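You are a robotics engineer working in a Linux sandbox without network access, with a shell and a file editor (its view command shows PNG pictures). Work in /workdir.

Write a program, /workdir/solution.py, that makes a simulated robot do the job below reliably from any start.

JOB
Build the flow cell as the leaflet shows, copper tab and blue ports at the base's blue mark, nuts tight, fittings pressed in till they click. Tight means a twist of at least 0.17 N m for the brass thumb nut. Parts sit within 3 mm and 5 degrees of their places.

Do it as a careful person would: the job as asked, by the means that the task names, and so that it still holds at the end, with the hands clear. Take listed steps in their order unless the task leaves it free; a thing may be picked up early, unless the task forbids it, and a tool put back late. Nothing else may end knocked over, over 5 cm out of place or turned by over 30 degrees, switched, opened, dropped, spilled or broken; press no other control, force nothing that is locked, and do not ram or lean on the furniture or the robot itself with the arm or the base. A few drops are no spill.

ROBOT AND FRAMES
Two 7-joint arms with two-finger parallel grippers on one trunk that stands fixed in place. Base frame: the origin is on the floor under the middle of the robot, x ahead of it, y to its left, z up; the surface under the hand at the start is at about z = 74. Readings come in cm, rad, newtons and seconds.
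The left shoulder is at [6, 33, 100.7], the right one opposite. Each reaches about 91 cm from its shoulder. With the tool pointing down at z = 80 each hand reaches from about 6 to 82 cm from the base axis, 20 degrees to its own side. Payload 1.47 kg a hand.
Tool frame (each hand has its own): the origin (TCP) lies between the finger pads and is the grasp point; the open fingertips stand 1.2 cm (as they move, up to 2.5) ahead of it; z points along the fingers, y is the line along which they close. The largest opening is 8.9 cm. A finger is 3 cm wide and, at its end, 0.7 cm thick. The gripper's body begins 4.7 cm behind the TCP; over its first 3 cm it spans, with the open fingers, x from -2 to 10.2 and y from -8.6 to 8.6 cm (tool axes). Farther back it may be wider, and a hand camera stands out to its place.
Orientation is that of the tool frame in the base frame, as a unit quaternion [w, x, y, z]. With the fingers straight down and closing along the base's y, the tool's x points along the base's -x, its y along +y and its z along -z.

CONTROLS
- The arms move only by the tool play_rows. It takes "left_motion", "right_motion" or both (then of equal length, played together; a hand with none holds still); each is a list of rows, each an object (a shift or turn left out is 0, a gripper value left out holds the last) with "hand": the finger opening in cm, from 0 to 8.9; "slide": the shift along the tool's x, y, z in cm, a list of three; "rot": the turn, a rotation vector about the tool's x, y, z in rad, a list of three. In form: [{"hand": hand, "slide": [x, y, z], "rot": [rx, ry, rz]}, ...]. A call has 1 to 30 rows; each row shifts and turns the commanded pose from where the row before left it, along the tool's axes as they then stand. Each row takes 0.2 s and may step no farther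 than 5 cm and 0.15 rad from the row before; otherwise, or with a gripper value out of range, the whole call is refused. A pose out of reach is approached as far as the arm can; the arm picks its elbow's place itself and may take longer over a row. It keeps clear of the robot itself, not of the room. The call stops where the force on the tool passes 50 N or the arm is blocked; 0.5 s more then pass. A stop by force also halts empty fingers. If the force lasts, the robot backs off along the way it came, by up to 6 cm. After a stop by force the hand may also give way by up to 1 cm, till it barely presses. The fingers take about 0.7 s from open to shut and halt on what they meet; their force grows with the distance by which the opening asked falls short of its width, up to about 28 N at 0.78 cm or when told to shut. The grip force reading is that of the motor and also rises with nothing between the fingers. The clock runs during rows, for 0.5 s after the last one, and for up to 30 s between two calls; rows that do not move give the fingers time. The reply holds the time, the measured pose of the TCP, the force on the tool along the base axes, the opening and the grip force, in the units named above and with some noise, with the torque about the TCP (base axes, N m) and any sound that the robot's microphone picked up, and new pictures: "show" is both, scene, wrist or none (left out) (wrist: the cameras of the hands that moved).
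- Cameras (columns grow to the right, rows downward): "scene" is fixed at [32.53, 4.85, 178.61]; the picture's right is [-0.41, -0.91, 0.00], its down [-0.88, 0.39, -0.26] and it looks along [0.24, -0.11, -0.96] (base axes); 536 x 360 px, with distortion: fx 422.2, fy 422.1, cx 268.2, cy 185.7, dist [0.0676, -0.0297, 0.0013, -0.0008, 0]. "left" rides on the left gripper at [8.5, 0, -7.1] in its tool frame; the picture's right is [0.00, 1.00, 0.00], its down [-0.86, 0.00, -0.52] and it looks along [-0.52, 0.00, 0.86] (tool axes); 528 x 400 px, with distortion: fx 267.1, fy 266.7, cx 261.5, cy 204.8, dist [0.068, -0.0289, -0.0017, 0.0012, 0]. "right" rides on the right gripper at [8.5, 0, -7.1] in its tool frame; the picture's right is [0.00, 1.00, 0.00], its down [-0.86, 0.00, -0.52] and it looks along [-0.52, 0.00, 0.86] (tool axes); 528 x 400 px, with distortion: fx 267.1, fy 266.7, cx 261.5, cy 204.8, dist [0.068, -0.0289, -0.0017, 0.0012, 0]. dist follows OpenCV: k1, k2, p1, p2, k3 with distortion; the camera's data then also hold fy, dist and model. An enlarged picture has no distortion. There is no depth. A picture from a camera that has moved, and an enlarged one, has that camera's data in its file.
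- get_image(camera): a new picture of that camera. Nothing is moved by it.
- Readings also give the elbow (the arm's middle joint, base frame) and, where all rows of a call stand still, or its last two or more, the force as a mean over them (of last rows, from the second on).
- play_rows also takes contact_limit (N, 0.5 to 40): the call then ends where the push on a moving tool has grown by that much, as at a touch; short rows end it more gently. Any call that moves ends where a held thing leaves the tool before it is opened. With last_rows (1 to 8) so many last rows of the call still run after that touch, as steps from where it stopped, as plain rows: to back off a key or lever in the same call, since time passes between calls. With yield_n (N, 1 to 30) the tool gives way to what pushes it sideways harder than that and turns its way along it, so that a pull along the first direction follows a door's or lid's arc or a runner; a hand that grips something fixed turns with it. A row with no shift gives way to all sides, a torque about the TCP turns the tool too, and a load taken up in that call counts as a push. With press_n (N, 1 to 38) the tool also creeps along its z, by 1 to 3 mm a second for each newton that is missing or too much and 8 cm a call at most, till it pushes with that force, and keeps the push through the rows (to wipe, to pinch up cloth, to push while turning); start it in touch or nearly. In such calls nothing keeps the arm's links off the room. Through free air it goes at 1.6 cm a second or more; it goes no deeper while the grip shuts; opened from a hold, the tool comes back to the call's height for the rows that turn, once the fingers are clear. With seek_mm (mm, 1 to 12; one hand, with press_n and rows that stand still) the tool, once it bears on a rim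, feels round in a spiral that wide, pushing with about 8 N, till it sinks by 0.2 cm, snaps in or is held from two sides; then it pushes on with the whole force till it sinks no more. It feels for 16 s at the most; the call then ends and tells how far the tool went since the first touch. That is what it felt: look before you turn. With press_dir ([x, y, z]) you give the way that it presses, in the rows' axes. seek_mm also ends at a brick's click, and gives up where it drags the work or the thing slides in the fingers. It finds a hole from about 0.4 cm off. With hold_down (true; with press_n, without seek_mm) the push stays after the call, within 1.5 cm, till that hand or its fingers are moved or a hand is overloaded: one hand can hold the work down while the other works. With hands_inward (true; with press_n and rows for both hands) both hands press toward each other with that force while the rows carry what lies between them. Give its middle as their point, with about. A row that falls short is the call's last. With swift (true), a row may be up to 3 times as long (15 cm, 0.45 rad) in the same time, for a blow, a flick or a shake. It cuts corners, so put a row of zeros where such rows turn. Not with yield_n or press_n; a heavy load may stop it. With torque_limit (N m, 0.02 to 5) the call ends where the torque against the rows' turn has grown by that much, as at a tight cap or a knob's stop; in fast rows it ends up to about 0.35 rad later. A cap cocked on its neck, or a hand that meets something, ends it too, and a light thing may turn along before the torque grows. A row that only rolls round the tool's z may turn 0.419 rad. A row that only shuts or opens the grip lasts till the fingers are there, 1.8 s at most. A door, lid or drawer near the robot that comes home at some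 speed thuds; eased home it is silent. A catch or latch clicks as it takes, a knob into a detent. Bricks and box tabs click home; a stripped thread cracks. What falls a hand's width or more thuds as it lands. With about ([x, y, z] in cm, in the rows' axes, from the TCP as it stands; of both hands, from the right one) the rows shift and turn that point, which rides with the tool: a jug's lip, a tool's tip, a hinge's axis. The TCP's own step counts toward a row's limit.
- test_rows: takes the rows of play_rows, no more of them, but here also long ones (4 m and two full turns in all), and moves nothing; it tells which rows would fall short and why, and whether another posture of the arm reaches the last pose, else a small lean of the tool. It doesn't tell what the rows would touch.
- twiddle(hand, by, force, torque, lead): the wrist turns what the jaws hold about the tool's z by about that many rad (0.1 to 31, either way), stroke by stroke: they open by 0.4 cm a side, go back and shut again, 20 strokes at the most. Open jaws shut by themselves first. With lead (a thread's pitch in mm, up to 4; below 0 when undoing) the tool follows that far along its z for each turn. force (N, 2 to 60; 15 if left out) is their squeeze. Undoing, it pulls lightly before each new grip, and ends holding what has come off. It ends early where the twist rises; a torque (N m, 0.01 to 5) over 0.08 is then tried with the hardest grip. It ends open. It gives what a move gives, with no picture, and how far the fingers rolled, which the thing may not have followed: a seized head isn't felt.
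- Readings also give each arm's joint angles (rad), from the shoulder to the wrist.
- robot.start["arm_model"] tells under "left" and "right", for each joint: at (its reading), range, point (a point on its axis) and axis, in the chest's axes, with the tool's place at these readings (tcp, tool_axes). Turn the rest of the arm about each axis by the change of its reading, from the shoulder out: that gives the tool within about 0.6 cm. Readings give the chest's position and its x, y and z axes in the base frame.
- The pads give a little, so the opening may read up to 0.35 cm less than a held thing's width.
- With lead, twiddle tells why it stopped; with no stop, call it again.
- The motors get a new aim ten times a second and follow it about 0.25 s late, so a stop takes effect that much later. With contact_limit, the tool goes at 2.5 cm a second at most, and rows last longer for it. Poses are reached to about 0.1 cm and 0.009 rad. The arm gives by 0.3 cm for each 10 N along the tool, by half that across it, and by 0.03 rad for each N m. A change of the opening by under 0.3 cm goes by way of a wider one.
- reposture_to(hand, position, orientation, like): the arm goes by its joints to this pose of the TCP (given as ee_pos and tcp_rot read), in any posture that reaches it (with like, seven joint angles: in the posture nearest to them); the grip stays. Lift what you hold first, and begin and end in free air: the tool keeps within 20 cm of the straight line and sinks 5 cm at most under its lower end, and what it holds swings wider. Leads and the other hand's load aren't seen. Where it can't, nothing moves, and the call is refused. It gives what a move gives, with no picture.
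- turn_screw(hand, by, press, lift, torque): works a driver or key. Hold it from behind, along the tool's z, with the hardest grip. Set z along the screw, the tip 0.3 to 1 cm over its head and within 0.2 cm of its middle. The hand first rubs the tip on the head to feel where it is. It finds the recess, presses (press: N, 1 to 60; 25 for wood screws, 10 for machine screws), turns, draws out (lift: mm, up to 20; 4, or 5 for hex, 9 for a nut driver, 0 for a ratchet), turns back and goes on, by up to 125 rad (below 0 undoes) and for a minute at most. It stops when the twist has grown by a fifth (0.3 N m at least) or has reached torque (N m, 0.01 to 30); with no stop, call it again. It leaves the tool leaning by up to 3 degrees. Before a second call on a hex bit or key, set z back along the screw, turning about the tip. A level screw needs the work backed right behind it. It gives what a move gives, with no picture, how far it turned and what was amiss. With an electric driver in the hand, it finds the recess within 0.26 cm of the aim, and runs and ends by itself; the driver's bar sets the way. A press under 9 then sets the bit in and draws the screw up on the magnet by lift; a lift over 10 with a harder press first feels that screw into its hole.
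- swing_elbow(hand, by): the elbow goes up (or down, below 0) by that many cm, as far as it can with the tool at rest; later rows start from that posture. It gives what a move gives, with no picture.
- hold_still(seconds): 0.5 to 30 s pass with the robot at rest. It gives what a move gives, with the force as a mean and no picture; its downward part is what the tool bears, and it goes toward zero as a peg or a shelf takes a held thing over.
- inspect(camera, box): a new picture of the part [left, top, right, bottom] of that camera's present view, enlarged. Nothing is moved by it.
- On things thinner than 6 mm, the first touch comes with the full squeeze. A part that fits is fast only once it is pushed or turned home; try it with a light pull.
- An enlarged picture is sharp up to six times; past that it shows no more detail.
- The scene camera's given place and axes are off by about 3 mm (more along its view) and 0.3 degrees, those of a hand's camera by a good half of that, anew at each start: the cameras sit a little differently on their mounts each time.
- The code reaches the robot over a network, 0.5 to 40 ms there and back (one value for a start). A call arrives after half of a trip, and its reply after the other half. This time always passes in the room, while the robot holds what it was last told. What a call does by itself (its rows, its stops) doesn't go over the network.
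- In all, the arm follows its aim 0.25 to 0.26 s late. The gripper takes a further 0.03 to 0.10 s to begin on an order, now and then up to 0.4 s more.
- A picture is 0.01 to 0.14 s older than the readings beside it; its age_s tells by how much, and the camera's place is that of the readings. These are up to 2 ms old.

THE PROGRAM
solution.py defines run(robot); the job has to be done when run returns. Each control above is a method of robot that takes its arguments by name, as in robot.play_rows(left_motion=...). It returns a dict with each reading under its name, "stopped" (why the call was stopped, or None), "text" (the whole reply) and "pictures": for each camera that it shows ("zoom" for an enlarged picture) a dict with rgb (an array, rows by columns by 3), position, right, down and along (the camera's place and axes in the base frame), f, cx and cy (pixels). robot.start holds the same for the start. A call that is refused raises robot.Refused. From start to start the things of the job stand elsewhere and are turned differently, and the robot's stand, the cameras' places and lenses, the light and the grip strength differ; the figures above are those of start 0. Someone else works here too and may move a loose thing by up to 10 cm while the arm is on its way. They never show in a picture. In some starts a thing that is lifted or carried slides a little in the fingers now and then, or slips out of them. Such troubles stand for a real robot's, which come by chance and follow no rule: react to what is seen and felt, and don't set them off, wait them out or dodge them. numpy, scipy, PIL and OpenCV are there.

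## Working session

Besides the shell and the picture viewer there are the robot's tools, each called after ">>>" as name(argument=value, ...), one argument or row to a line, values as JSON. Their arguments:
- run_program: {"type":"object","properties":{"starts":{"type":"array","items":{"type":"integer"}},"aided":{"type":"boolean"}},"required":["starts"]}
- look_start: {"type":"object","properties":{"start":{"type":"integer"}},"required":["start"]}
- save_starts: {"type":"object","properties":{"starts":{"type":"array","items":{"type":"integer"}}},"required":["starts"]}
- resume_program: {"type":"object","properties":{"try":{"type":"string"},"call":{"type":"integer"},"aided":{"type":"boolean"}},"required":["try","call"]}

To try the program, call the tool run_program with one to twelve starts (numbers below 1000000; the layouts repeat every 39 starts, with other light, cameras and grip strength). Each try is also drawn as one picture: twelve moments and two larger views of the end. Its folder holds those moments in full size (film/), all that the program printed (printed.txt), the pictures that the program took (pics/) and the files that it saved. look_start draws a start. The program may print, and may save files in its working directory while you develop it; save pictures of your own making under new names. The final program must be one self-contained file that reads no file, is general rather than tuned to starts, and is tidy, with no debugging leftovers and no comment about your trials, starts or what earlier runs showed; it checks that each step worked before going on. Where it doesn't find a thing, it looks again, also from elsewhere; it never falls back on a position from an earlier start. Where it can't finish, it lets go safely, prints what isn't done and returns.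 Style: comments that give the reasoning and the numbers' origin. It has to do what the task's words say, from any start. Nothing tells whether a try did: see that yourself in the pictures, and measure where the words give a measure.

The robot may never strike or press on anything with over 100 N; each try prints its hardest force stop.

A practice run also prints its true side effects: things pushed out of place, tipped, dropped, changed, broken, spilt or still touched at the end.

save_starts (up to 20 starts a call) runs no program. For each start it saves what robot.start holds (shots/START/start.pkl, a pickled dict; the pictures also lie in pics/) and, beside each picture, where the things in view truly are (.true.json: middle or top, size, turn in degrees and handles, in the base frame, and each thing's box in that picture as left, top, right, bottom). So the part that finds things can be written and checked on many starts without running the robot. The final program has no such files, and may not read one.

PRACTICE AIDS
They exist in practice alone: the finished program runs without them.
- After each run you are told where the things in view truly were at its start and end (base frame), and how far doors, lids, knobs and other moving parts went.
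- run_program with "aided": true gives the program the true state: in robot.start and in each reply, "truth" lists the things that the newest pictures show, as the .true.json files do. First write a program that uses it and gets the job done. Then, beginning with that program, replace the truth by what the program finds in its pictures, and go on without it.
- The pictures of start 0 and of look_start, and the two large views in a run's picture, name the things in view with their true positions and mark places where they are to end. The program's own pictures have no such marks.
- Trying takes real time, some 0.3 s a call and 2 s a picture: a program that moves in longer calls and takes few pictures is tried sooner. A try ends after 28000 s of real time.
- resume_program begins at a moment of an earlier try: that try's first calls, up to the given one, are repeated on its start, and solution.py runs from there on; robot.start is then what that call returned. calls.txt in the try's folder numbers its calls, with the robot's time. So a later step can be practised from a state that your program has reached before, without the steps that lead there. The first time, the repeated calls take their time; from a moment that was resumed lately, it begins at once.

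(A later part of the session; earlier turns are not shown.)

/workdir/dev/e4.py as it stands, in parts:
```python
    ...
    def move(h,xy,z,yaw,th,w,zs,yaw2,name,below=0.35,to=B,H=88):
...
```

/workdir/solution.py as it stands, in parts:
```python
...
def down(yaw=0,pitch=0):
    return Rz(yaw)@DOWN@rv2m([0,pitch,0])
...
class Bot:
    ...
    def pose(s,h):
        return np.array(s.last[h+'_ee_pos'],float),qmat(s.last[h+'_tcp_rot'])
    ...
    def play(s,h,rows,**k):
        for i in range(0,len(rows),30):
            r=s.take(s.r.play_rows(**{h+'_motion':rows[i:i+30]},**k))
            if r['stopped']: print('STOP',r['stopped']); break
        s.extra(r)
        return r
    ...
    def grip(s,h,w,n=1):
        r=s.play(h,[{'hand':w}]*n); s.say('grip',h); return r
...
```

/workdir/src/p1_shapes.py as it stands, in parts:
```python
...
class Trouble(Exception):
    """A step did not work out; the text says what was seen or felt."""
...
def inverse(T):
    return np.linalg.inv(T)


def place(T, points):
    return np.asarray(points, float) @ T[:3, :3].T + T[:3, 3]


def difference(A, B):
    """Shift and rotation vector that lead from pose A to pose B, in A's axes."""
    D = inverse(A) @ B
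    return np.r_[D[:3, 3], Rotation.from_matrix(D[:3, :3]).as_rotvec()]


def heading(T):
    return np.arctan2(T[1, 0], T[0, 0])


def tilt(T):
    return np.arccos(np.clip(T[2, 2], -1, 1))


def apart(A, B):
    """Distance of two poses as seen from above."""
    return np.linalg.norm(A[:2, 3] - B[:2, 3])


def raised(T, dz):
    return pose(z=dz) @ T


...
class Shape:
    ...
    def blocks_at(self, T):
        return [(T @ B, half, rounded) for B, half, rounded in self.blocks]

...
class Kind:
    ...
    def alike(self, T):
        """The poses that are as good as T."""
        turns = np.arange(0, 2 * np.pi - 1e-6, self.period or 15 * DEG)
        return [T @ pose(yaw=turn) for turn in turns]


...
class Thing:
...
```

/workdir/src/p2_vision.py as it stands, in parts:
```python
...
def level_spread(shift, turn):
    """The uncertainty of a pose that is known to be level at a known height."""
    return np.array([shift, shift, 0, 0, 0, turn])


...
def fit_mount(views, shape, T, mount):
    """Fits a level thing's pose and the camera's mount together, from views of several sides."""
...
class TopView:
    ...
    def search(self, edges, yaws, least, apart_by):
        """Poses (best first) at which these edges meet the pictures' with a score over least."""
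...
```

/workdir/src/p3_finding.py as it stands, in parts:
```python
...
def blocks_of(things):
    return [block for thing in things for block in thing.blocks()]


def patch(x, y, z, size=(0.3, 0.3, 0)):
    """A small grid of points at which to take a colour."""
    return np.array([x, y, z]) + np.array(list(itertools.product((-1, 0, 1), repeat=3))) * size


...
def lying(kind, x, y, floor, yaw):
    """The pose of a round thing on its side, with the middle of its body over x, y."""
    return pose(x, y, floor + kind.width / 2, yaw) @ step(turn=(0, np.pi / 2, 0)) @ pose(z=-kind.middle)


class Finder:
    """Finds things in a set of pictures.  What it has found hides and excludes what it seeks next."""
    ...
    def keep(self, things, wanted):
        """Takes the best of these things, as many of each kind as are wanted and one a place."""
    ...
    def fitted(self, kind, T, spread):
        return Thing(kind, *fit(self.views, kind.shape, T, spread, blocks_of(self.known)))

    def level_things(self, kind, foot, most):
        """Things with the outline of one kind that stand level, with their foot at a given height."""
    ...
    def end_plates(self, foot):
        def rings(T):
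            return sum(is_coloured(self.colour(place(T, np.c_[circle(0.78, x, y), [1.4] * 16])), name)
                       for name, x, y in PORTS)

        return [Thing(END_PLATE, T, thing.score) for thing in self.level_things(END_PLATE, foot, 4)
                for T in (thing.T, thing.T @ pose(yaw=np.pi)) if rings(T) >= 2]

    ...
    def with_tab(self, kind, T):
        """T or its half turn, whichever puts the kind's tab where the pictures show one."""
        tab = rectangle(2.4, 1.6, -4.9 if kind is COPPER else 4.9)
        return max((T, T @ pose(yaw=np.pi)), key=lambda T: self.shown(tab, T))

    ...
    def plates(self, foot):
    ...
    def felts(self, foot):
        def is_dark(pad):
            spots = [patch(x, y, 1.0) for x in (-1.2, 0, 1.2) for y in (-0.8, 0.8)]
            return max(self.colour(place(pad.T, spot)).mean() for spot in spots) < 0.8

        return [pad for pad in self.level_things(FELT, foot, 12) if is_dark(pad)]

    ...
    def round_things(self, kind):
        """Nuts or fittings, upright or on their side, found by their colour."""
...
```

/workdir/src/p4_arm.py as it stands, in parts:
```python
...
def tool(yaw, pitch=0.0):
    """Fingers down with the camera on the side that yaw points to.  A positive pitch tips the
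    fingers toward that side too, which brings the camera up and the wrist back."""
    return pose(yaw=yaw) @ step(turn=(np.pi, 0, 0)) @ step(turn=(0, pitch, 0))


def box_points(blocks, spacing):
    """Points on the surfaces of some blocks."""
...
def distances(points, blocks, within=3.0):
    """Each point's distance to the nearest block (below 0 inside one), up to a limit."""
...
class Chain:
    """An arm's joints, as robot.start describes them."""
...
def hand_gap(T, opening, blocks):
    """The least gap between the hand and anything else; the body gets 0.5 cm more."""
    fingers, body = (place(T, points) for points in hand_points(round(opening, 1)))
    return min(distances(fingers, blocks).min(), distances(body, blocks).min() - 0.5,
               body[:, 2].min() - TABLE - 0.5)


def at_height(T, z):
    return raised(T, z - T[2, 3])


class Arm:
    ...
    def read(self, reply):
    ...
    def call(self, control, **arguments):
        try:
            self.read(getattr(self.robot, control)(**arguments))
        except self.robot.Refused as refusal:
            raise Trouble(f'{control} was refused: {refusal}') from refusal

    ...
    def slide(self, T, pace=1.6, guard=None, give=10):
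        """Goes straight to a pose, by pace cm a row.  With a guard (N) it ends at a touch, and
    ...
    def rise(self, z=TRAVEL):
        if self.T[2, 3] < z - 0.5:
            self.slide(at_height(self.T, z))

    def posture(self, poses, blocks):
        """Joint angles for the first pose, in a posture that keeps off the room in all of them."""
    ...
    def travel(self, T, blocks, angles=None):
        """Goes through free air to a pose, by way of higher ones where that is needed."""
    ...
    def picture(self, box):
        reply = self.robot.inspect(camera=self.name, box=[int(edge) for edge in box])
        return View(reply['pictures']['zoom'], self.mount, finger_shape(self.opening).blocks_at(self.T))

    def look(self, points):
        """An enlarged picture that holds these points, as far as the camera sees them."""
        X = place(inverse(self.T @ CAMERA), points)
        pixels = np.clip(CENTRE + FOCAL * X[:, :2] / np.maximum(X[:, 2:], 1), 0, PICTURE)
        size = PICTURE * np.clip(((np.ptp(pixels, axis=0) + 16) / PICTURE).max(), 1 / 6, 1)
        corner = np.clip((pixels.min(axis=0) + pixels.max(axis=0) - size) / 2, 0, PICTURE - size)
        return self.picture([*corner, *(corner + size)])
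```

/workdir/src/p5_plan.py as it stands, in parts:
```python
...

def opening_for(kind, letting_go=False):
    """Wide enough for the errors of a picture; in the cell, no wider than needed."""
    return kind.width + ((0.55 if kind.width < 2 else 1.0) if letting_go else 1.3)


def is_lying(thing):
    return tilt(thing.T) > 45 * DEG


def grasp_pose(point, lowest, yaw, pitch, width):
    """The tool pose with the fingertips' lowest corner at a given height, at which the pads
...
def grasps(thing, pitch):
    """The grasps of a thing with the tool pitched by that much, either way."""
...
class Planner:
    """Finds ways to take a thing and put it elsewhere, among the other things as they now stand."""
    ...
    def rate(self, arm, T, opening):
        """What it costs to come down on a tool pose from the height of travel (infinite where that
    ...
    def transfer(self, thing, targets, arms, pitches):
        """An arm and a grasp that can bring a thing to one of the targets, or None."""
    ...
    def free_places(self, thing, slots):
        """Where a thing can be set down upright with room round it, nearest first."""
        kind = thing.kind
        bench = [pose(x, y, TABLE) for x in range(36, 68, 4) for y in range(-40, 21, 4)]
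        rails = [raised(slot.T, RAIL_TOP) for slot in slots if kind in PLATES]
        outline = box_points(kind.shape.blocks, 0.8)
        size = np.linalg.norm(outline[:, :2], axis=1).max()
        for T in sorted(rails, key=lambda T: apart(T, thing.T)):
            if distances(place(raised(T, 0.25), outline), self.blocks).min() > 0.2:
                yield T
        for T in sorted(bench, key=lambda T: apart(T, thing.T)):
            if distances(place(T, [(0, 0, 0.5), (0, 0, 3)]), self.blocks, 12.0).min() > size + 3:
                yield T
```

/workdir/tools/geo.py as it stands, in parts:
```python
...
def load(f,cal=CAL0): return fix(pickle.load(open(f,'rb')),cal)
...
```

```bash
cd /workdir; python3 - <<'E'
s=open('src/p3_finding.py').read()
s+='''
    def again(self, thing, spread):
        """A thing fitted anew near its last pose."""
        new = self.fitted(thing.kind, thing.T, spread * np.array([1, 1, 1, 1, 1, thing.kind.period > 0]))
        if thing.kind in (COPPER, ANODE):
            new.T = self.with_tab(thing.kind, new.T)
        return new

    def blue_mark(self, T):
        """How clearly the base's label shows with its blue patch at the -x end of this pose, or
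        None if the side that would bear it is not seen."""
        blocks, contrasts = BASE.shape.blocks_at(T) + blocks_of(self.known), []
        for view in self.views:
            eye = place(inverse(T), view.eye)
            ends = [view.colour(place(T, patch(x, -4.22, 1.05, (0.5, 0, 0.15))), blocks) for x in (-4.7, 4.7)]
            if -4.2 - eye[1] > 0.25 * eye[2] and all(rgb is not None for rgb in ends):
                blue, red = ((b - r) / (b + r + 0.05) for r, _, b in ends / self.grey)
                contrasts.append(min(blue, -red))
        return max(contrasts, default=None)
'''
open('src/p3_finding.py','w').write(s)
s=open('src/p5_plan.py').read()
s=s.replace('''        bench = [pose(x, y, TABLE) for x in range(36, 68, 4) for y in range(-40, 21, 4)]
        rails = [raised(slot.T, RAIL_TOP) for slot in slots if kind in PLATES]
''','''        turns = [pose(), pose(yaw=np.pi)] if kind.period > np.pi else [pose()]
        bench = [pose(x, y, TABLE) @ turn for x in range(36, 68, 4) for y in range(-40, 21, 4) for turn in turns]
        rails = [raised(slot.T, RAIL_TOP) @ turn for slot in slots if kind in PLATES for turn in turns]
''')
s+='''
    def detour(self, thing, targets, slots, arms):
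        """An arm, a grasp and the poses at which to set a thing down, so that the first of the
        arms can go on from there; or None."""
        kind = thing.kind
        places = (T for T in self.free_places(thing, slots)
                  if apart(T, thing.T) > 2 or is_lying(thing)
                  if self.transfer(Thing(kind, T), targets, arms[:1], [0]))
        for T in itertools.islice(places, 8):
            way = self.transfer(thing, kind.alike(T), arms, STAND_UP if is_lying(thing) else FETCH)
            if way:
                return *way, kind.alike(T)
            if is_lying(thing):  # first lay it where there is room to get behind it
                for yaw in np.array([180, 225, 135, 270, 90]) * DEG:
                    laid = lying(kind, *T[:2, 3], TABLE, yaw)
                    way = (self.transfer(Thing(kind, laid), kind.alike(T), arms[:1], STAND_UP)
                           and self.transfer(thing, [laid], arms, FETCH))
                    if way:
                        return *way, [laid]
        return None
'''
s=s.replace('''def opening_for(''','''# Pitches of the tool in degrees.  A pitched tool reaches up to 14 cm farther.  A thing taken
# lying at 55 degrees is upright at 35 degrees the other way, with the hand just off the bench.
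DIRECT, FETCH, STAND_UP = (0, 8), (0, 8, 16, 24, 32, 45), (55,)


def opening_for(''')
open('src/p5_plan.py','w').write(s)
E
cat > src/p6_job.py <<'E'


# ---------------------------------------------------------------------------------------------
# The job
# ---------------------------------------------------------------------------------------------

# Camera places 44 cm over the bench and the tool's pitch there; each picture covers 52 x 40 cm.
STATIONS = [(44, -33, 15), (60, -31, 15), (72, -32, 24), (68, 5, 22), (58, 6, 15), (44, 5, 15)]
HOVER = 84.2      # a part's foot, when it is measured over the cell: clear of rods and fittings
UPRIGHT_REACH = 69.5  # from the shoulder, with the fingers straight down and some bend in the elbow
TORQUE = 0.22     # N m; 0.17 is asked for, and the wrist reads torques to about 0.03


class Job:
    def __init__(self, robot):
        self.right = Arm(robot, 'right', pose(36, -28, 102) @ tool(0))
        self.left = Arm(robot, 'left', pose(25, 42, 105) @ tool(-30 * DEG))
        self.room = {WALL: Thing(WALL, pose(y=-46))}  # to be safe until the wall has been seen
        self.slots, self.loose, self.base, self.grey = [], [], None, None
        self.built = []  # the parts in the cell, with their poses in the base's frame
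        self.parts = [kind for kind, _ in LAYERS] + [NUT] * 4 + [FITTINGS[c] for c, _, _ in PORTS]
        self.surveys, self.in_doubt = 0, True

    # ----- what stands where -----

    def cell(self):
        if self.base is None:
            return []
        return [Thing(BASE, self.base)] + [Thing(t.kind, self.base @ t.T) for t in self.built]

    def things(self, but=None):
        return [t for t in [*self.room.values(), *self.slots, *self.cell(), *self.loose] if t is not but]

    def use(self, arm):
        """Takes the other arm out of this one's way."""
        other = self.left if arm is self.right else self.right
        if np.linalg.norm(difference(other.T, other.rest)[:3]) > 2:
            other.travel(other.rest, blocks_of(self.things()))

    def go(self, arm, poses):
        """Goes to the first of some poses that the arm has room for."""
        self.use(arm)
        blocks = blocks_of(self.things())
        for T in poses:
            angles = arm.posture([T], blocks) if hand_gap(T, arm.opening, blocks) > 1.5 else None
            if angles is not None:
                arm.travel(T, blocks, angles)
                return True
        return False

    def overview(self):
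        """Pictures of the whole bench; each time they are taken from somewhat different places."""
        arm, views = self.right, []
        shift, yaw = [(0, 0), (3, 20 * DEG), (-3, -15 * DEG)][self.surveys % 3]
        self.surveys += 1
        arm.rise()
        arm.grip(8.9)
        for x, y, pitch in STATIONS:
            if self.go(arm, [pose(x + shift, y + aside, 118) @ tool(yaw, pitch * DEG) @ pose(-8.5, 0, 7.1)
                             for aside in (0, 4, 8, 12)]):
                views.append(arm.picture([99, 0, 429, 250]))  # the part that the fingers leave free
        if not views:
            raise Trouble('no place was found to look from')
        return views

    def find_room(self, finder):
        for kind, seek in ((WALL, finder.wall), (LEAFLET, finder.leaflet)):
            self.room.update({kind: thing for thing in finder.keep(seek(), [kind])})

    def study_base(self, views):
        """Looks at the base from all sides, to place it exactly and to find its blue mark.  As
        long as it is bare, it also shows how the camera sits on its mount."""
        arm, close = self.right, []
        corners = place(self.base, patch(0, 0, 4.2, (6.5, 4.7, 4.2)))
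        for side in heading(self.base) + np.arange(4) * np.pi / 2:
            if self.go(arm, [pose(*self.base[:2, 3], TABLE + 3, side + turn * DEG)
                             @ pose(25 * np.sin(slant * DEG), 0, 25 * np.cos(slant * DEG))
                             @ tool(0, pitch * DEG) @ pose(-8.5, 0, 7.1)
                             for turn in (0, 25, -25, 45, -45) for slant, pitch in ((38, 0), (28, 14), (22, 24))]):
                close.append(arm.look(corners))
        finder = Finder(close + views, self.grey, self.cell()[1:])
        self.base = finder.again(Thing(BASE, self.base), level_spread(0.3, 0.02)).T
        if not self.built:
            self.base, arm.mount, _ = fit_mount(finder.views, BASE.shape, self.base, arm.mount)
        turned = self.base @ pose(yaw=np.pi)
        marks = [finder.blue_mark(T) for T in (self.base, turned)]
        if max(mark or 0 for mark in marks) < 0.15:
            raise Trouble("the base's blue mark was not seen")
        self.base = self.base if (marks[0] or 0) > (marks[1] or 0) else turned

    def find_cell(self, views):
        finder = Finder(views, self.grey, self.room.values())
        if self.base is not None:
            near = Finder(views, self.grey, self.cell()[1:]).again(self.cell()[0], level_spread(0.3, 0.03))
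            if near.score > 0.45 and apart(near.T, self.base) < 0.3:
                return
        if any(thing.kind is END_PLATE for thing in self.built):
            found = finder.end_plates(TABLE + LAYERS[-1][1])
        else:
            found = finder.level_things(BASE, TABLE, 4)
        if not found:
            raise Trouble('the base was not found')
        self.base = at_height(max(found, key=lambda thing: thing.score).T, TABLE)
        try:
            self.study_base(views)
        except Trouble:
            self.base = None
            raise

    def survey(self):
        """Finds the room, the cell and all parts that are still to be built in."""
        if not self.surveys:
            self.find_room(Finder([self.right.picture([0, 0, *PICTURE])], None))
        views = self.overview()
        if self.grey is None:  # most of what the pictures show is bench
            self.grey = np.median(np.concatenate([v.rgb[::4, ::4].reshape(-1, 3) for v in views]), axis=0)
            self.find_room(Finder(views, self.grey))
        self.find_cell(views)
        finder = Finder(views, self.grey, [*self.room.values(), *self.cell()])
        wanted, self.loose = self.parts[len(self.built):], []

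        def seek(kinds, search):
            missing = [kind for kind in wanted if kind in kinds]
            for thing in finder.keep(search(), missing) if missing else []:
                wanted.remove(thing.kind)
                self.loose.append(thing)

        seek([END_PLATE], lambda: finder.end_plates(TABLE))
        self.room.update({HOLDER: t for t in finder.keep(finder.level_things(HOLDER, TABLE, 4), [HOLDER])})
        seek(PLATES, lambda: finder.plates(TABLE + RAIL_TOP))
        if not self.slots and self.loose:
            self.slots = [Thing(SLOT, at_height(t.T, TABLE)) for t in self.loose if t.kind in PLATES]
            far_left = max(self.slots, key=lambda slot: slot.T[0, 3] + slot.T[1, 3])
            self.room[APPARATUS] = Thing(APPARATUS, pose(*far_left.T[:3, 3]))
        finder.known += self.slots
        seek(PLATES, lambda: finder.plates(TABLE))
        seek([FELT], lambda: finder.felts(TABLE))
        for kind in (NUT, *FITTINGS.values()):
            seek([kind], lambda: finder.round_things(kind))
        self.in_doubt = False

    def look_at(self, arm, *things):
        """A finder on a close picture of some things, in which all the others may hide them."""
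        points = np.concatenate([place(t.T, t.kind.shape.edges[:, 0]) for t in things])
        view = arm.look(np.r_[points + [0.8, 0.8, 0], points - [0.8, 0.8, 0]])
        return Finder([view], self.grey)

    def measure(self, finder, thing, spread, arm=None):
        """A thing's pose and score in a close picture, with the others as what may hide it."""
        finder.known = [t for t in self.things() if t.kind is not thing.kind or apart(t.T, thing.T) > 0.01
                        or abs(t.T[2, 3] - thing.T[2, 3]) > 0.01]
        if arm and arm.load:
            finder.known.append(Thing(arm.load.kind, arm.T @ arm.load.T))
        return finder.again(thing, np.asarray(spread, float))

    def measure_cell(self, finder):
        base = self.measure(finder, self.cell()[0], level_spread(0.15, 0.015), self.right)
        if base.score < 0.35:
            raise Trouble('the base is not where it was')
        self.base = base.T

    def measure_load(self, finder, arm):
        """The part may have slid in the fingers; the pads leave it three ways to move."""
        held = Thing(arm.load.kind, arm.T @ arm.load.T)
        near, far = (self.measure(finder, held, [shift, 0.06, shift, 0.005, turn, 0.005])
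                     for shift, turn in ((0.12, 0.02), (0.6, 0.2)))
        best = far if far.score > near.score + 0.06 else near
        if best.score < 0.35:
            raise Trouble(f'the {held.kind.name} does not sit in the fingers as it should')
        arm.load.T = inverse(arm.T) @ best.T

    # ----- taking and setting down -----

    def choose(self, kind, targets):
        """A part, an arm, a grasp, and where to set it down first if it can't go straight in."""
        arms, shoulder = [self.right, self.left], pose(*self.right.chain.points[0])
        things = sorted((t for t in self.loose if t.kind is kind), key=lambda t: apart(t.T, shoulder))
        if not things:
            raise Trouble(f'no {kind.name} was found')
        planners = [Planner(self.things(but=thing)) for thing in things]
        for thing, planner in zip(things, planners):
            way = not is_lying(thing) and planner.transfer(thing, targets, arms[:1], DIRECT)
            if way:
                return thing, *way, None
        for thing, planner in zip(things, planners):
            way = planner.detour(thing, targets, self.slots, arms)
            if way:
                return thing, *way
        raise Trouble(f'there is no room to grasp the {kind.name}')

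    def come_over(self, arm, T, opening, but=None):
        """Goes to the height of travel over a tool pose, in a posture that is good down there."""
        self.use(arm)
        angles = Planner(self.things(but)).rate(arm, T, opening)[1]
        if angles is None:
            raise Trouble(f'the {arm.name} hand has no room at {T[:3, 3].round()}')
        way = difference(arm.T, at_height(T, arm.T[2, 3]))
        if np.linalg.norm(way[:3]) > 1 or np.linalg.norm(way[3:]) > 0.1 or np.abs(angles - arm.angles).max() > 0.4:
            arm.travel(at_height(T, max(TRAVEL, T[2, 3])), blocks_of(self.things()), angles)

    def come_down(self, arm, T):
        arm.slide(raised(T, 3.5))
        if arm.slide(T, pace=0.35, guard=5) and arm.T[2, 3] > T[2, 3] + 0.2:
            raise Trouble(f'the {arm.name} hand met something on its way down')

    def pick(self, arm, thing, grasp):
        kind = thing.kind
        self.come_down(arm, grasp)
        arm.grip(kind.width - 0.8)  # gives the full squeeze, and leaves a sign if the part is lost
        if abs(arm.opening - kind.width) > 0.35:
            raise Trouble(f'the fingers closed to {arm.opening} cm on the {kind.name}')
        hold = inverse(arm.T) @ thing.T
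        if not kind.period and not is_lying(thing):  # turn its frame so that y is the closing line
            hold = hold @ pose(yaw=heading(arm.T) - heading(thing.T))
        hold[1, 3] = 0  # the fingers have centred it
        arm.load = Thing(kind, hold)
        self.loose.remove(thing)
        arm.slide(raised(arm.T, 1.2), pace=0.3)
        arm.rise()

    def take(self, kind, targets):
        """Ends with a part in the right hand, held so that it can be put at one of the targets."""
        for _ in range(8):
            thing, arm, grasp, stopover = self.choose(kind, targets)
            self.come_over(arm, grasp, opening_for(kind), but=thing)
            arm.grip(opening_for(kind))
            spread = [0.05, 0.3, 0.3, 0.1, 0.05, 0] if is_lying(thing) else level_spread(0.35, 0.05)
            seen = self.measure(self.look_at(arm, thing), thing, spread)
            if seen.score < 0.4:
                raise Trouble(f'the {kind.name} is not where it was')
            moved, thing.T = seen.T @ inverse(thing.T), seen.T
            grasp, planned = moved @ grasp, grasp
            if apart(grasp, planned) < 0.7 and hand_gap(grasp, arm.opening, blocks_of(self.things(thing))) > 0.05:
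                self.pick(arm, thing, grasp)
                if stopover is None:
                    return
                self.set_down(arm, stopover)
        raise Trouble(f'the {kind.name} could not be brought within reach')

    def carry_over(self, arm, targets):
        """Carries the load over the best of some targets, which it returns."""
        target = Planner(self.things()).put(arm, arm.load.kind, arm.load.T, targets)
        if target is None:
            raise Trouble(f'the {arm.load.kind.name} cannot be put down as it is held')
        self.come_over(arm, target @ inverse(arm.load.T), opening_for(arm.load.kind, letting_go=True))
        return target

    def let_go(self, arm):
        kind, arm.load = arm.load.kind, None
        arm.grip(opening_for(kind, letting_go=True))
        arm.slide(raised(arm.T, 2.5), pace=0.5)
        arm.rise()

    def set_down(self, arm, targets):
        target = self.carry_over(arm, targets)
        self.measure_load(self.look_at(arm, Thing(arm.load.kind, arm.T @ arm.load.T)), arm)
        put = target @ inverse(arm.load.T)
        arm.slide(raised(put, 3))
        if not arm.slide(raised(put, 0.7), pace=0.4, guard=4):
            arm.slide(raised(put, -0.5), pace=0.07, guard=2.5)
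        self.loose.append(Thing(arm.load.kind, target))
        self.let_go(arm)

    # ----- the leaflet's steps -----

    def draw_base_near(self):
        """Nuts are turned with the fingers straight down.  If a rod stands too far out for that,
        the base is drawn nearer by its pins, as little as will do."""
        arm = self.right

        def reach(T):
            return max(apart(T @ pose(x, y), pose(*arm.chain.points[0])) for x, y in RODS)

        if reach(self.base) < UPRIGHT_REACH + 0.5:
            return
        blocks = blocks_of([*self.room.values(), *self.slots, *self.loose])
        outline = box_points(BASE.shape.blocks[:1], 0.6)
        moves = [(length, bearing * DEG, turn * DEG) for length in np.arange(0.5, 4.6, 0.5)
                 for turn in (0, 8, -8, 16, -16, 24, -24) for bearing in range(120, 285, 15)]
        for length, bearing, turn in moves:
            way = [pose(share * length * np.cos(bearing), share * length * np.sin(bearing)) @ self.base
                   @ pose(yaw=share * turn) for share in (0, 0.33, 0.67, 1)]
            if reach(way[-1]) < UPRIGHT_REACH:
                gaps = [distances(place(T, outline), blocks).min() for T in way]
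                if min(gaps) >= min(1.0, gaps[0] - 0.05):
                    break
        else:
            raise Trouble('the base is out of reach and there is no room to draw it nearer')
        planner = Planner(self.things())
        grasp = min((self.base @ grasp_pose((0, 0, BASE.tips + 1), BASE.tips, yaw, 0, BASE.width)
                     for yaw in (np.pi / 2, -np.pi / 2)), key=lambda T: planner.rate(arm, T, 7.6)[0])
        self.come_over(arm, grasp, 7.6)
        arm.grip(7.6)
        hold = inverse(grasp) @ self.base
        self.measure_cell(self.look_at(arm, self.cell()[0]))
        self.come_down(arm, self.base @ inverse(hold))
        arm.grip(BASE.width - 0.8)
        arm.slide(way[-1] @ inverse(hold), pace=0.2, give=25)
        self.base = pose(*(arm.T @ hold)[:2, 3], TABLE, heading(arm.T @ hold))
        arm.grip(7.6)
        arm.rise()
        self.measure_cell(self.look_at(arm, self.cell()[0]))
        if reach(self.base) > UPRIGHT_REACH + 0.5:
            raise Trouble('the base did not follow the hand')

    def aim(self, spot):
        """Holds the load over its spot in the cell, measures both in one picture, and returns the
        tool pose that seats it."""
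        arm, kind = self.right, self.right.load.kind
        spot = inverse(self.base) @ self.carry_over(arm, kind.alike(self.base @ spot))
        arm.slide(at_height(self.base @ spot, HOVER) @ inverse(arm.load.T))
        finder = self.look_at(arm, self.cell()[0], Thing(kind, arm.T @ arm.load.T))
        self.measure_load(finder, arm)
        self.measure_cell(finder)
        put = self.base @ spot @ inverse(arm.load.T)
        if hand_gap(put, opening_for(kind, letting_go=True), blocks_of(self.things())) < 0.05:
            raise Trouble(f'the {kind.name} has slid too far in the fingers')
        return put

    def lower(self, put, entry):
        """Lowers the load until it bears, slowly from where it may first touch (entry: how far
        over its seat that is).  Returns how far short of the seat it came to rest."""
        arm, start = self.right, raised(put, entry + 0.4)
        arm.slide(at_height(put, arm.T[2, 3]), pace=0.3)
        if not arm.slide(start, pace=0.5, guard=5):
            if apart(arm.T, start) > 0.03:
                arm.slide(start)
            arm.slide(raised(put, -0.35), pace=0.2, guard=7, give=4)
        return arm.T[2, 3] - put[2, 3]

    def press(self, force, **options):
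        arm = self.right
        arm.play([{}] * 6, press_n=force, press_dir=(-arm.T[2, :3]).tolist(), **options)

    def build_in(self, kind, spot, seat):
        """Takes a part and brings it to its spot in the cell; seat does the last centimetres
        and tells whether that worked."""
        self.take(kind, kind.alike(self.base @ spot))
        for attempt in range(3):
            if seat(self.aim(spot), attempt):
                self.built.append(Thing(kind, spot))
                self.let_go(self.right)
                return
            self.right.slide(raised(self.right.T, 1), pace=0.3)
            self.right.rise(TRAVEL - 3)
        raise Trouble(f'the {kind.name} does not go into its place')

    def check_last(self):
        """Looks whether the part that was built in last has stayed there."""
        part = self.cell()[-1]
        finder = self.look_at(self.right, self.cell()[0], part)
        self.measure_cell(finder)
        seen = self.measure(finder, part, [0.06, 0.06, 0.2, 0, 0, 0.01])
        if seen.score < 0.3:
            self.built.pop()
            raise Trouble(f'the {part.kind.name} is not in its place')

    def stack(self, kind, foot):
        entry = {FELT: 0.6, END_PLATE: ROD_TOP - foot}.get(kind, PIN_TOP - foot)

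        def seat(put, attempt):
            short = self.lower(put, entry)
            if short > 0.2 and attempt:
                self.press(6, seek_mm=2)
                self.right.slide(at_height(self.right.T, put[2, 3] - 0.35), pace=0.2, guard=7, give=4)
            return abs(self.right.T[2, 3] - put[2, 3]) < 0.2

        self.build_in(kind, pose(z=foot), seat)
        self.check_last()

    def start_nut(self, x, y):
        """Sets a nut on its rod, where it sinks by 0.7 cm until the threads meet."""
        def seat(put, attempt):
            if self.lower(put, 0.7) > 0.3 and attempt:
                self.press(6, seek_mm=2)
            return self.right.T[2, 3] - put[2, 3] < 0.3

        self.build_in(NUT, pose(x, y, ROD_TOP - 0.7), seat)
        self.check_last()

    def tighten(self, index):
        """Turns a nut until it takes the torque, and sees that it then lies on the end plate."""
        arm, tight = self.right, False
        for _ in range(7):
            nut, planner = self.cell()[index + 1], Planner(self.things())
            if not tight:
                grasp = min(grasps(nut, 0), key=lambda T: planner.rate(arm, T, 3.6)[0])
                self.come_over(arm, grasp, 3.6)
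                hold = inverse(grasp) @ nut.T
            finder = self.look_at(arm, self.cell()[0], nut)
            self.measure_cell(finder)
            seen = self.measure(finder, self.cell()[index + 1], [0.02, 0.02, 0.4, 0, 0, 0])
            if seen.score < 0.3:
                raise Trouble('the nut is not on its rod')
            self.built[index].T[2, 3] = max(seen.T[2, 3] - TABLE, CELL_TOP)
            if tight and seen.T[2, 3] - TABLE < CELL_TOP + 0.2:
                return
            if tight:
                raise Trouble('the nut turns hard before it is down')
            arm.grip(3.6)
            self.come_down(arm, self.cell()[index + 1].T @ inverse(hold))
            arm.call('twiddle', hand='right', by=31, lead=1.0, torque=TORQUE)  # M6: 1 mm a turn
            tight = 'torque asked' in arm.text
            arm.slide(raised(arm.T, 2.5), pace=0.5)
            arm.rise()
        raise Trouble('the nut does not get tight')

    def press_in(self, colour, x, y):
        arm = self.right

        def latched():
            return arm.sounds[-1:] in (['snap'], ['click'])

        def seat(put, attempt):
            arm.sounds = []
            self.lower(put, BODY[0])
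            for force in (6, 10, 16):
                if not latched():
                    on_rim = arm.T[2, 3] - put[2, 3] > 0.6 and force > 6
                    self.press(force, **({'seek_mm': 2} if on_rim else {}))
            return latched()

        self.build_in(FITTINGS[colour], pose(x, y, CELL_TOP - BODY[0]), seat)
        self.check_last()

    # ----- the whole -----

    def get_clear(self):
        """Sets down what the hands hold, and lifts them."""
        for arm in (self.right, self.left):
            if arm.load:
                arm.rise()
                held = Thing(arm.load.kind, arm.T @ arm.load.T)
                places = itertools.islice(Planner(self.things()).free_places(held, self.slots), 6)
                self.set_down(arm, [T for spot in places for T in held.kind.alike(spot)])
            if arm.T[2, 3] < TRAVEL - 3:
                arm.grip(arm.opening + 1.0)
            arm.rise()

    def attempt(self, action):
        """Does a step; after a mishap it gets clear, looks at everything anew and tries again."""
        for _ in range(5):
            try:
                if self.in_doubt:
                    self.get_clear()
                    self.survey()
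                action()
                return True
            except Trouble as trouble:
                print(f'{trouble}; looking again')
                self.in_doubt = True
        return False

    def steps(self):
        bind, first_nut = functools.partial, len(LAYERS)
        yield 'bring the base within reach', self.draw_base_near
        for kind, foot in LAYERS:
            yield f'stack the {kind.name}', bind(self.stack, kind, foot)
        for i, (x, y) in enumerate(RODS):
            yield f'set on nut {i + 1}', bind(self.start_nut, x, y)
            yield f'tighten nut {i + 1}', bind(self.tighten, first_nut + i)
        for colour, x, y in PORTS:
            yield f'press in a {colour} fitting', bind(self.press_in, colour, x, y)


def run(robot):
    job = Job(robot)
    steps = list(job.steps())
    while steps and job.attempt(steps[0][1]):
        steps.pop(0)
    try:
        job.get_clear()
        job.go(job.right, [job.right.rest])
    except Trouble as trouble:
        print(trouble)
    print('Not done: ' + '; '.join(name for name, _ in steps) if steps else 'The cell is built.')
E
cat > dev/hook.py <<'E'


# ======================= development only =======================
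import pickle, time, traceback
np.set_printoptions(precision=2, suppress=True, linewidth=200)
_LOG = open('log.txt', 'w', buffering=1); _N = [0]; _PICS = []; _J = []; _T = [0.0]; _TRUTH = [None]
def log(*a): print(f'[{_N[0]} {_T[0]:.0f}s]', *a, file=_LOG)
def ps(T): return f'({T[0,3]:.2f} {T[1,3]:.2f} {T[2,3]:.2f} y{heading(T)/DEG:.1f} t{min(tilt(T), np.pi-tilt(T))/DEG:.1f})'
class Spy:
    def __init__(s, robot): s.r = robot; s.start = robot.start; s.Refused = robot.Refused
    def __getattr__(s, name):
        def f(**k):
            r = getattr(s.r, name)(**k); _N[0] += 1; _T[0] = r.get('t', _T[0])
            if r.get('truth'): _TRUTH[0] = r['truth']
            extra = [l[:150] for l in r['text'].split('\n') if not l.startswith(('t:', 'left_', 'right_', 'chest')) and 'allow a turn' not in l]
            h = k.get('hand') or k.get('camera') or ('left' if 'left_motion' in k else 'right')
            if name == 'inspect':
                p = dict(r['pictures']['zoom']); a = getattr(_J[0], h); p['rgb'] = cv2.imencode('.png', p['rgb'])[1]
                _PICS.append(dict(p, n=_N[0], T=a.T, width=a.opening, mount=a.mount, truth=r.get('truth'), hand=h))
            else:
                o = {a: b for a, b in k.items() if a in ('contact_limit', 'press_n', 'seek_mm')}
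                log('   ', name[:4], h[0], len(k.get(h + '_motion', [])), o or '', r[h + '_ee_pos'], 'w', r[h + '_width'], 'F', r[h + '_wrist_force'], 'q3 %.1f q7 %.1f' % tuple(np.array(r[h + '_joint angles'])[[2, 6]]), *extra)
            return r
        return f
def wrapm(cls, name, after):
    old = getattr(cls, name)
    def new(self, *a, **k):
        t = time.process_time()
        try: r = old(self, *a, **k)
        except Trouble as e: log(name, 'TROUBLE', e); raise
        after(self, r, time.process_time() - t, *a, **k); return r
    setattr(cls, name, new)
wrapm(Job, 'measure', lambda s, r, dt, f, t, sp, arm=None: log('  measure', t.kind.name, ps(r.T), 'd', difference(t.T, r.T) * [1, 1, 1, 57, 57, 57], 'score %.2f' % r.score))
wrapm(Job, 'choose', lambda s, r, dt, k, tg: log('CHOOSE', k.name, ps(r[0].T), r[1].name, ps(r[2]), 'via ' + ps(r[3][0]) if r[3] else 'direct', 'cpu %.1f' % dt))
wrapm(Job, 'lower', lambda s, r, dt, put, e: log('  LOWER short %.2f' % r, 'off', difference(put, s.right.T)[:2]))
wrapm(Job, 'study_base', lambda s, r, dt, v: log('BASE', ps(s.base), 'mount', difference(np.eye(4), s.right.mount) * [1, 1, 1, 1e3, 1e3, 1e3]))
wrapm(Finder, 'blue_mark', lambda s, r, dt, T: log('  mark', r))
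wrapm(Job, 'survey', lambda s, r, dt: log('SURVEY cpu %.0f' % dt, *['\n      %s %s %.2f' % (t.kind.name, ps(t.T), t.score) for t in [*s.room.values(), *s.loose]]))
def dump():
    pickle.dump(_PICS, open('pics.pkl', 'wb'))
def state(job):
    f = lambda L: [(t.kind.name, t.T.copy(), t.score) for t in L]
    return dict(n=_N[0], room=f(job.room.values()), slots=f(job.slots), loose=f(job.loose), built=f(job.built), base=job.base, grey=job.grey, mount=job.right.mount, chains=(job.right.chain.__dict__, job.left.chain.__dict__))
def restore(job, st):
    K = {k.name: k for k in (BASE, END_PLATE, HOLDER, LEAFLET, NUT, FELT, WALL, SLOT, APPARATUS, *PLATES, *FITTINGS.values())}
    f = lambda L: [Thing(K[n], T, s) for n, T, s in L]
    job.room = {t.kind: t for t in f(st['room'])}; job.slots = f(st['slots']); job.loose = f(st['loose']); job.built = f(st['built'])
    job.base, job.grey, job.right.mount, job.surveys, job.in_doubt = st['base'], st['grey'], st['mount'], 1, False
_steps = Job.steps; _STATES = {}
def steps(job):
    _J[:] = [job]; first = 0
    if RESUME:
        st = pickle.load(open(RESUME[0], 'rb'))[RESUME[1]]; restore(job, st); first = RESUME[1]; _N[0] = st['n']
    for i, (name, action) in enumerate(_steps(job)):
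        if i < first or not WANT(i, name): continue
        def act(i=i, name=name, action=action):
            _STATES.setdefault(i, state(job)); pickle.dump(_STATES, open('states.pkl', 'wb')); log('STEP', i, name); action()
        yield name, act
Job.steps = steps
_run = run
def run(robot):
    spy = Spy(robot)
    if RESUME:
        chains = list(pickle.load(open(RESUME[0], 'rb'))[RESUME[1]]['chains'])
        Chain.__init__ = lambda s, start, name: s.__dict__.update(chains[name == 'left'])
    t = time.time()
    try: _run(spy)
    except Exception: print(traceback.format_exc()[-900:]); log(traceback.format_exc())
    dump(); print('sim %.0f s, real %.0f s, cpu %.0f s' % (_T[0], time.time() - t, time.process_time()))
E
cat > tools/mk.sh <<'E'
#!/bin/bash
# mk.sh final | mk.sh "<python expr of i,name>" [states.pkl step]
cd /workdir
cat src/p*.py > solution.py
if [ "$1" != final ]; then
  cat dev/hook.py >> solution.py
  echo "WANT = lambda i, name: ${1:-True}" >> solution.py
  if [ -n "$2" ]; then echo "RESUME = ('$2', $3)" >> solution.py; else echo "RESUME = None" >> solution.py; fi
  [ -f dev/extra.py ] && cat dev/extra.py >> solution.py
fi
python3 -m py_compile solution.py && wc -l solution.py
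E
chmod +x tools/mk.sh; tools/mk.sh "i<4"
```

```text
1676 solution.py
```

```bash
cd /workdir; ls; wc -l src/* dev/* tools/*; cat tools/mk.sh; cat dev/hook.py
```

```text
__pycache__
data
dev
pics
runs
shots
solution.py
src
start0
tools
   304 src/p1_shapes.py
   233 src/p2_vision.py
   234 src/p3_finding.py
   240 src/p4_arm.py
   118 src/p5_plan.py
   476 src/p6_job.py
    17 dev/e1.py
    19 dev/e10.py
    35 dev/e2.py
    37 dev/e3.py
    29 dev/e4.py
    16 dev/e5.py
    17 dev/e6.py
    39 dev/e7.py
    45 dev/e8.py
    16 dev/e9.py
    69 dev/hook.py
   126 dev/lib0.py
    28 tools/geo.py
    11 tools/mk.sh
    22 tools/off.py
     4 tools/pk.py
    13 tools/sheet.py
  2148 total
#!/bin/bash
# mk.sh final | mk.sh "<python expr of i,name>" [states.pkl step]
cd /workdir
cat src/p*.py > solution.py
if [ "$1" != final ]; then
  cat dev/hook.py >> solution.py
  echo "WANT = lambda i, name: ${1:-True}" >> solution.py
  if [ -n "$2" ]; then echo "RESUME = ('$2', $3)" >> solution.py; else echo "RESUME = None" >> solution.py; fi
  [ -f dev/extra.py ] && cat dev/extra.py >> solution.py
fi
python3 -m py_compile solution.py && wc -l solution.py


# ======================= development only =======================
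import pickle, time, traceback
np.set_printoptions(precision=2, suppress=True, linewidth=200)
_LOG = open('log.txt', 'w', buffering=1); _N = [0]; _PICS = []; _J = []; _T = [0.0]; _TRUTH = [None]
def log(*a): print(f'[{_N[0]} {_T[0]:.0f}s]', *a, file=_LOG)
def ps(T): return f'({T[0,3]:.2f} {T[1,3]:.2f} {T[2,3]:.2f} y{heading(T)/DEG:.1f} t{min(tilt(T), np.pi-tilt(T))/DEG:.1f})'
class Spy:
    def __init__(s, robot): s.r = robot; s.start = robot.start; s.Refused = robot.Refused
    def __getattr__(s, name):
        def f(**k):
            r = getattr(s.r, name)(**k); _N[0] += 1; _T[0] = r.get('t', _T[0])
            if r.get('truth'): _TRUTH[0] = r['truth']
            extra = [l[:150] for l in r['text'].split('\n') if not l.startswith(('t:', 'left_', 'right_', 'chest')) and 'allow a turn' not in l]
            h = k.get('hand') or k.get('camera') or ('left' if 'left_motion' in k else 'right')
            if name == 'inspect':
                p = dict(r['pictures']['zoom']); a = getattr(_J[0], h); p['rgb'] = cv2.imencode('.png', p['rgb'])[1]
                _PICS.append(dict(p, n=_N[0], T=a.T, width=a.opening, mount=a.mount, truth=r.get('truth'), hand=h))
            else:
                o = {a: b for a, b in k.items() if a in ('contact_limit', 'press_n', 'seek_mm')}
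                log('   ', name[:4], h[0], len(k.get(h + '_motion', [])), o or '', r[h + '_ee_pos'], 'w', r[h + '_width'], 'F', r[h + '_wrist_force'], 'q3 %.1f q7 %.1f' % tuple(np.array(r[h + '_joint angles'])[[2, 6]]), *extra)
            return r
        return f
def wrapm(cls, name, after):
    old = getattr(cls, name)
    def new(self, *a, **k):
        t = time.process_time()
        try: r = old(self, *a, **k)
        except Trouble as e: log(name, 'TROUBLE', e); raise
        after(self, r, time.process_time() - t, *a, **k); return r
    setattr(cls, name, new)
wrapm(Job, 'measure', lambda s, r, dt, f, t, sp, arm=None: log('  measure', t.kind.name, ps(r.T), 'd', difference(t.T, r.T) * [1, 1, 1, 57, 57, 57], 'score %.2f' % r.score))
wrapm(Job, 'choose', lambda s, r, dt, k, tg: log('CHOOSE', k.name, ps(r[0].T), r[1].name, ps(r[2]), 'via ' + ps(r[3][0]) if r[3] else 'direct', 'cpu %.1f' % dt))
wrapm(Job, 'lower', lambda s, r, dt, put, e: log('  LOWER short %.2f' % r, 'off', difference(put, s.right.T)[:2]))
wrapm(Job, 'study_base', lambda s, r, dt, v: log('BASE', ps(s.base), 'mount', difference(np.eye(4), s.right.mount) * [1, 1, 1, 1e3, 1e3, 1e3]))
wrapm(Finder, 'blue_mark', lambda s, r, dt, T: log('  mark', r))
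wrapm(Job, 'survey', lambda s, r, dt: log('SURVEY cpu %.0f' % dt, *['\n      %s %s %.2f' % (t.kind.name, ps(t.T), t.score) for t in [*s.room.values(), *s.loose]]))
def dump():
    pickle.dump(_PICS, open('pics.pkl', 'wb'))
def state(job):
    f = lambda L: [(t.kind.name, t.T.copy(), t.score) for t in L]
    return dict(n=_N[0], room=f(job.room.values()), slots=f(job.slots), loose=f(job.loose), built=f(job.built), base=job.base, grey=job.grey, mount=job.right.mount, chains=(job.right.chain.__dict__, job.left.chain.__dict__))
def restore(job, st):
    K = {k.name: k for k in (BASE, END_PLATE, HOLDER, LEAFLET, NUT, FELT, WALL, SLOT, APPARATUS, *PLATES, *FITTINGS.values())}
    f = lambda L: [Thing(K[n], T, s) for n, T, s in L]
    job.room = {t.kind: t for t in f(st['room'])}; job.slots = f(st['slots']); job.loose = f(st['loose']); job.built = f(st['built'])
    job.base, job.grey, job.right.mount, job.surveys, job.in_doubt = st['base'], st['grey'], st['mount'], 1, False
_steps = Job.steps; _STATES = {}
def steps(job):
    _J[:] = [job]; first = 0
    if RESUME:
        st = pickle.load(open(RESUME[0], 'rb'))[RESUME[1]]; restore(job, st); first = RESUME[1]; _N[0] = st['n']
    for i, (name, action) in enumerate(_steps(job)):
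        if i < first or not WANT(i, name): continue
        def act(i=i, name=name, action=action):
            _STATES.setdefault(i, state(job)); pickle.dump(_STATES, open('states.pkl', 'wb')); log('STEP', i, name); action()
        yield name, act
Job.steps = steps
_run = run
def run(robot):
    spy = Spy(robot)
    if RESUME:
        chains = list(pickle.load(open(RESUME[0], 'rb'))[RESUME[1]]['chains'])
        Chain.__init__ = lambda s, start, name: s.__dict__.update(chains[name == 'left'])
    t = time.time()
    try: _run(spy)
    except Exception: print(traceback.format_exc()[-900:]); log(traceback.format_exc())
    dump(); print('sim %.0f s, real %.0f s, cpu %.0f s' % (_T[0], time.time() - t, time.process_time()))
```

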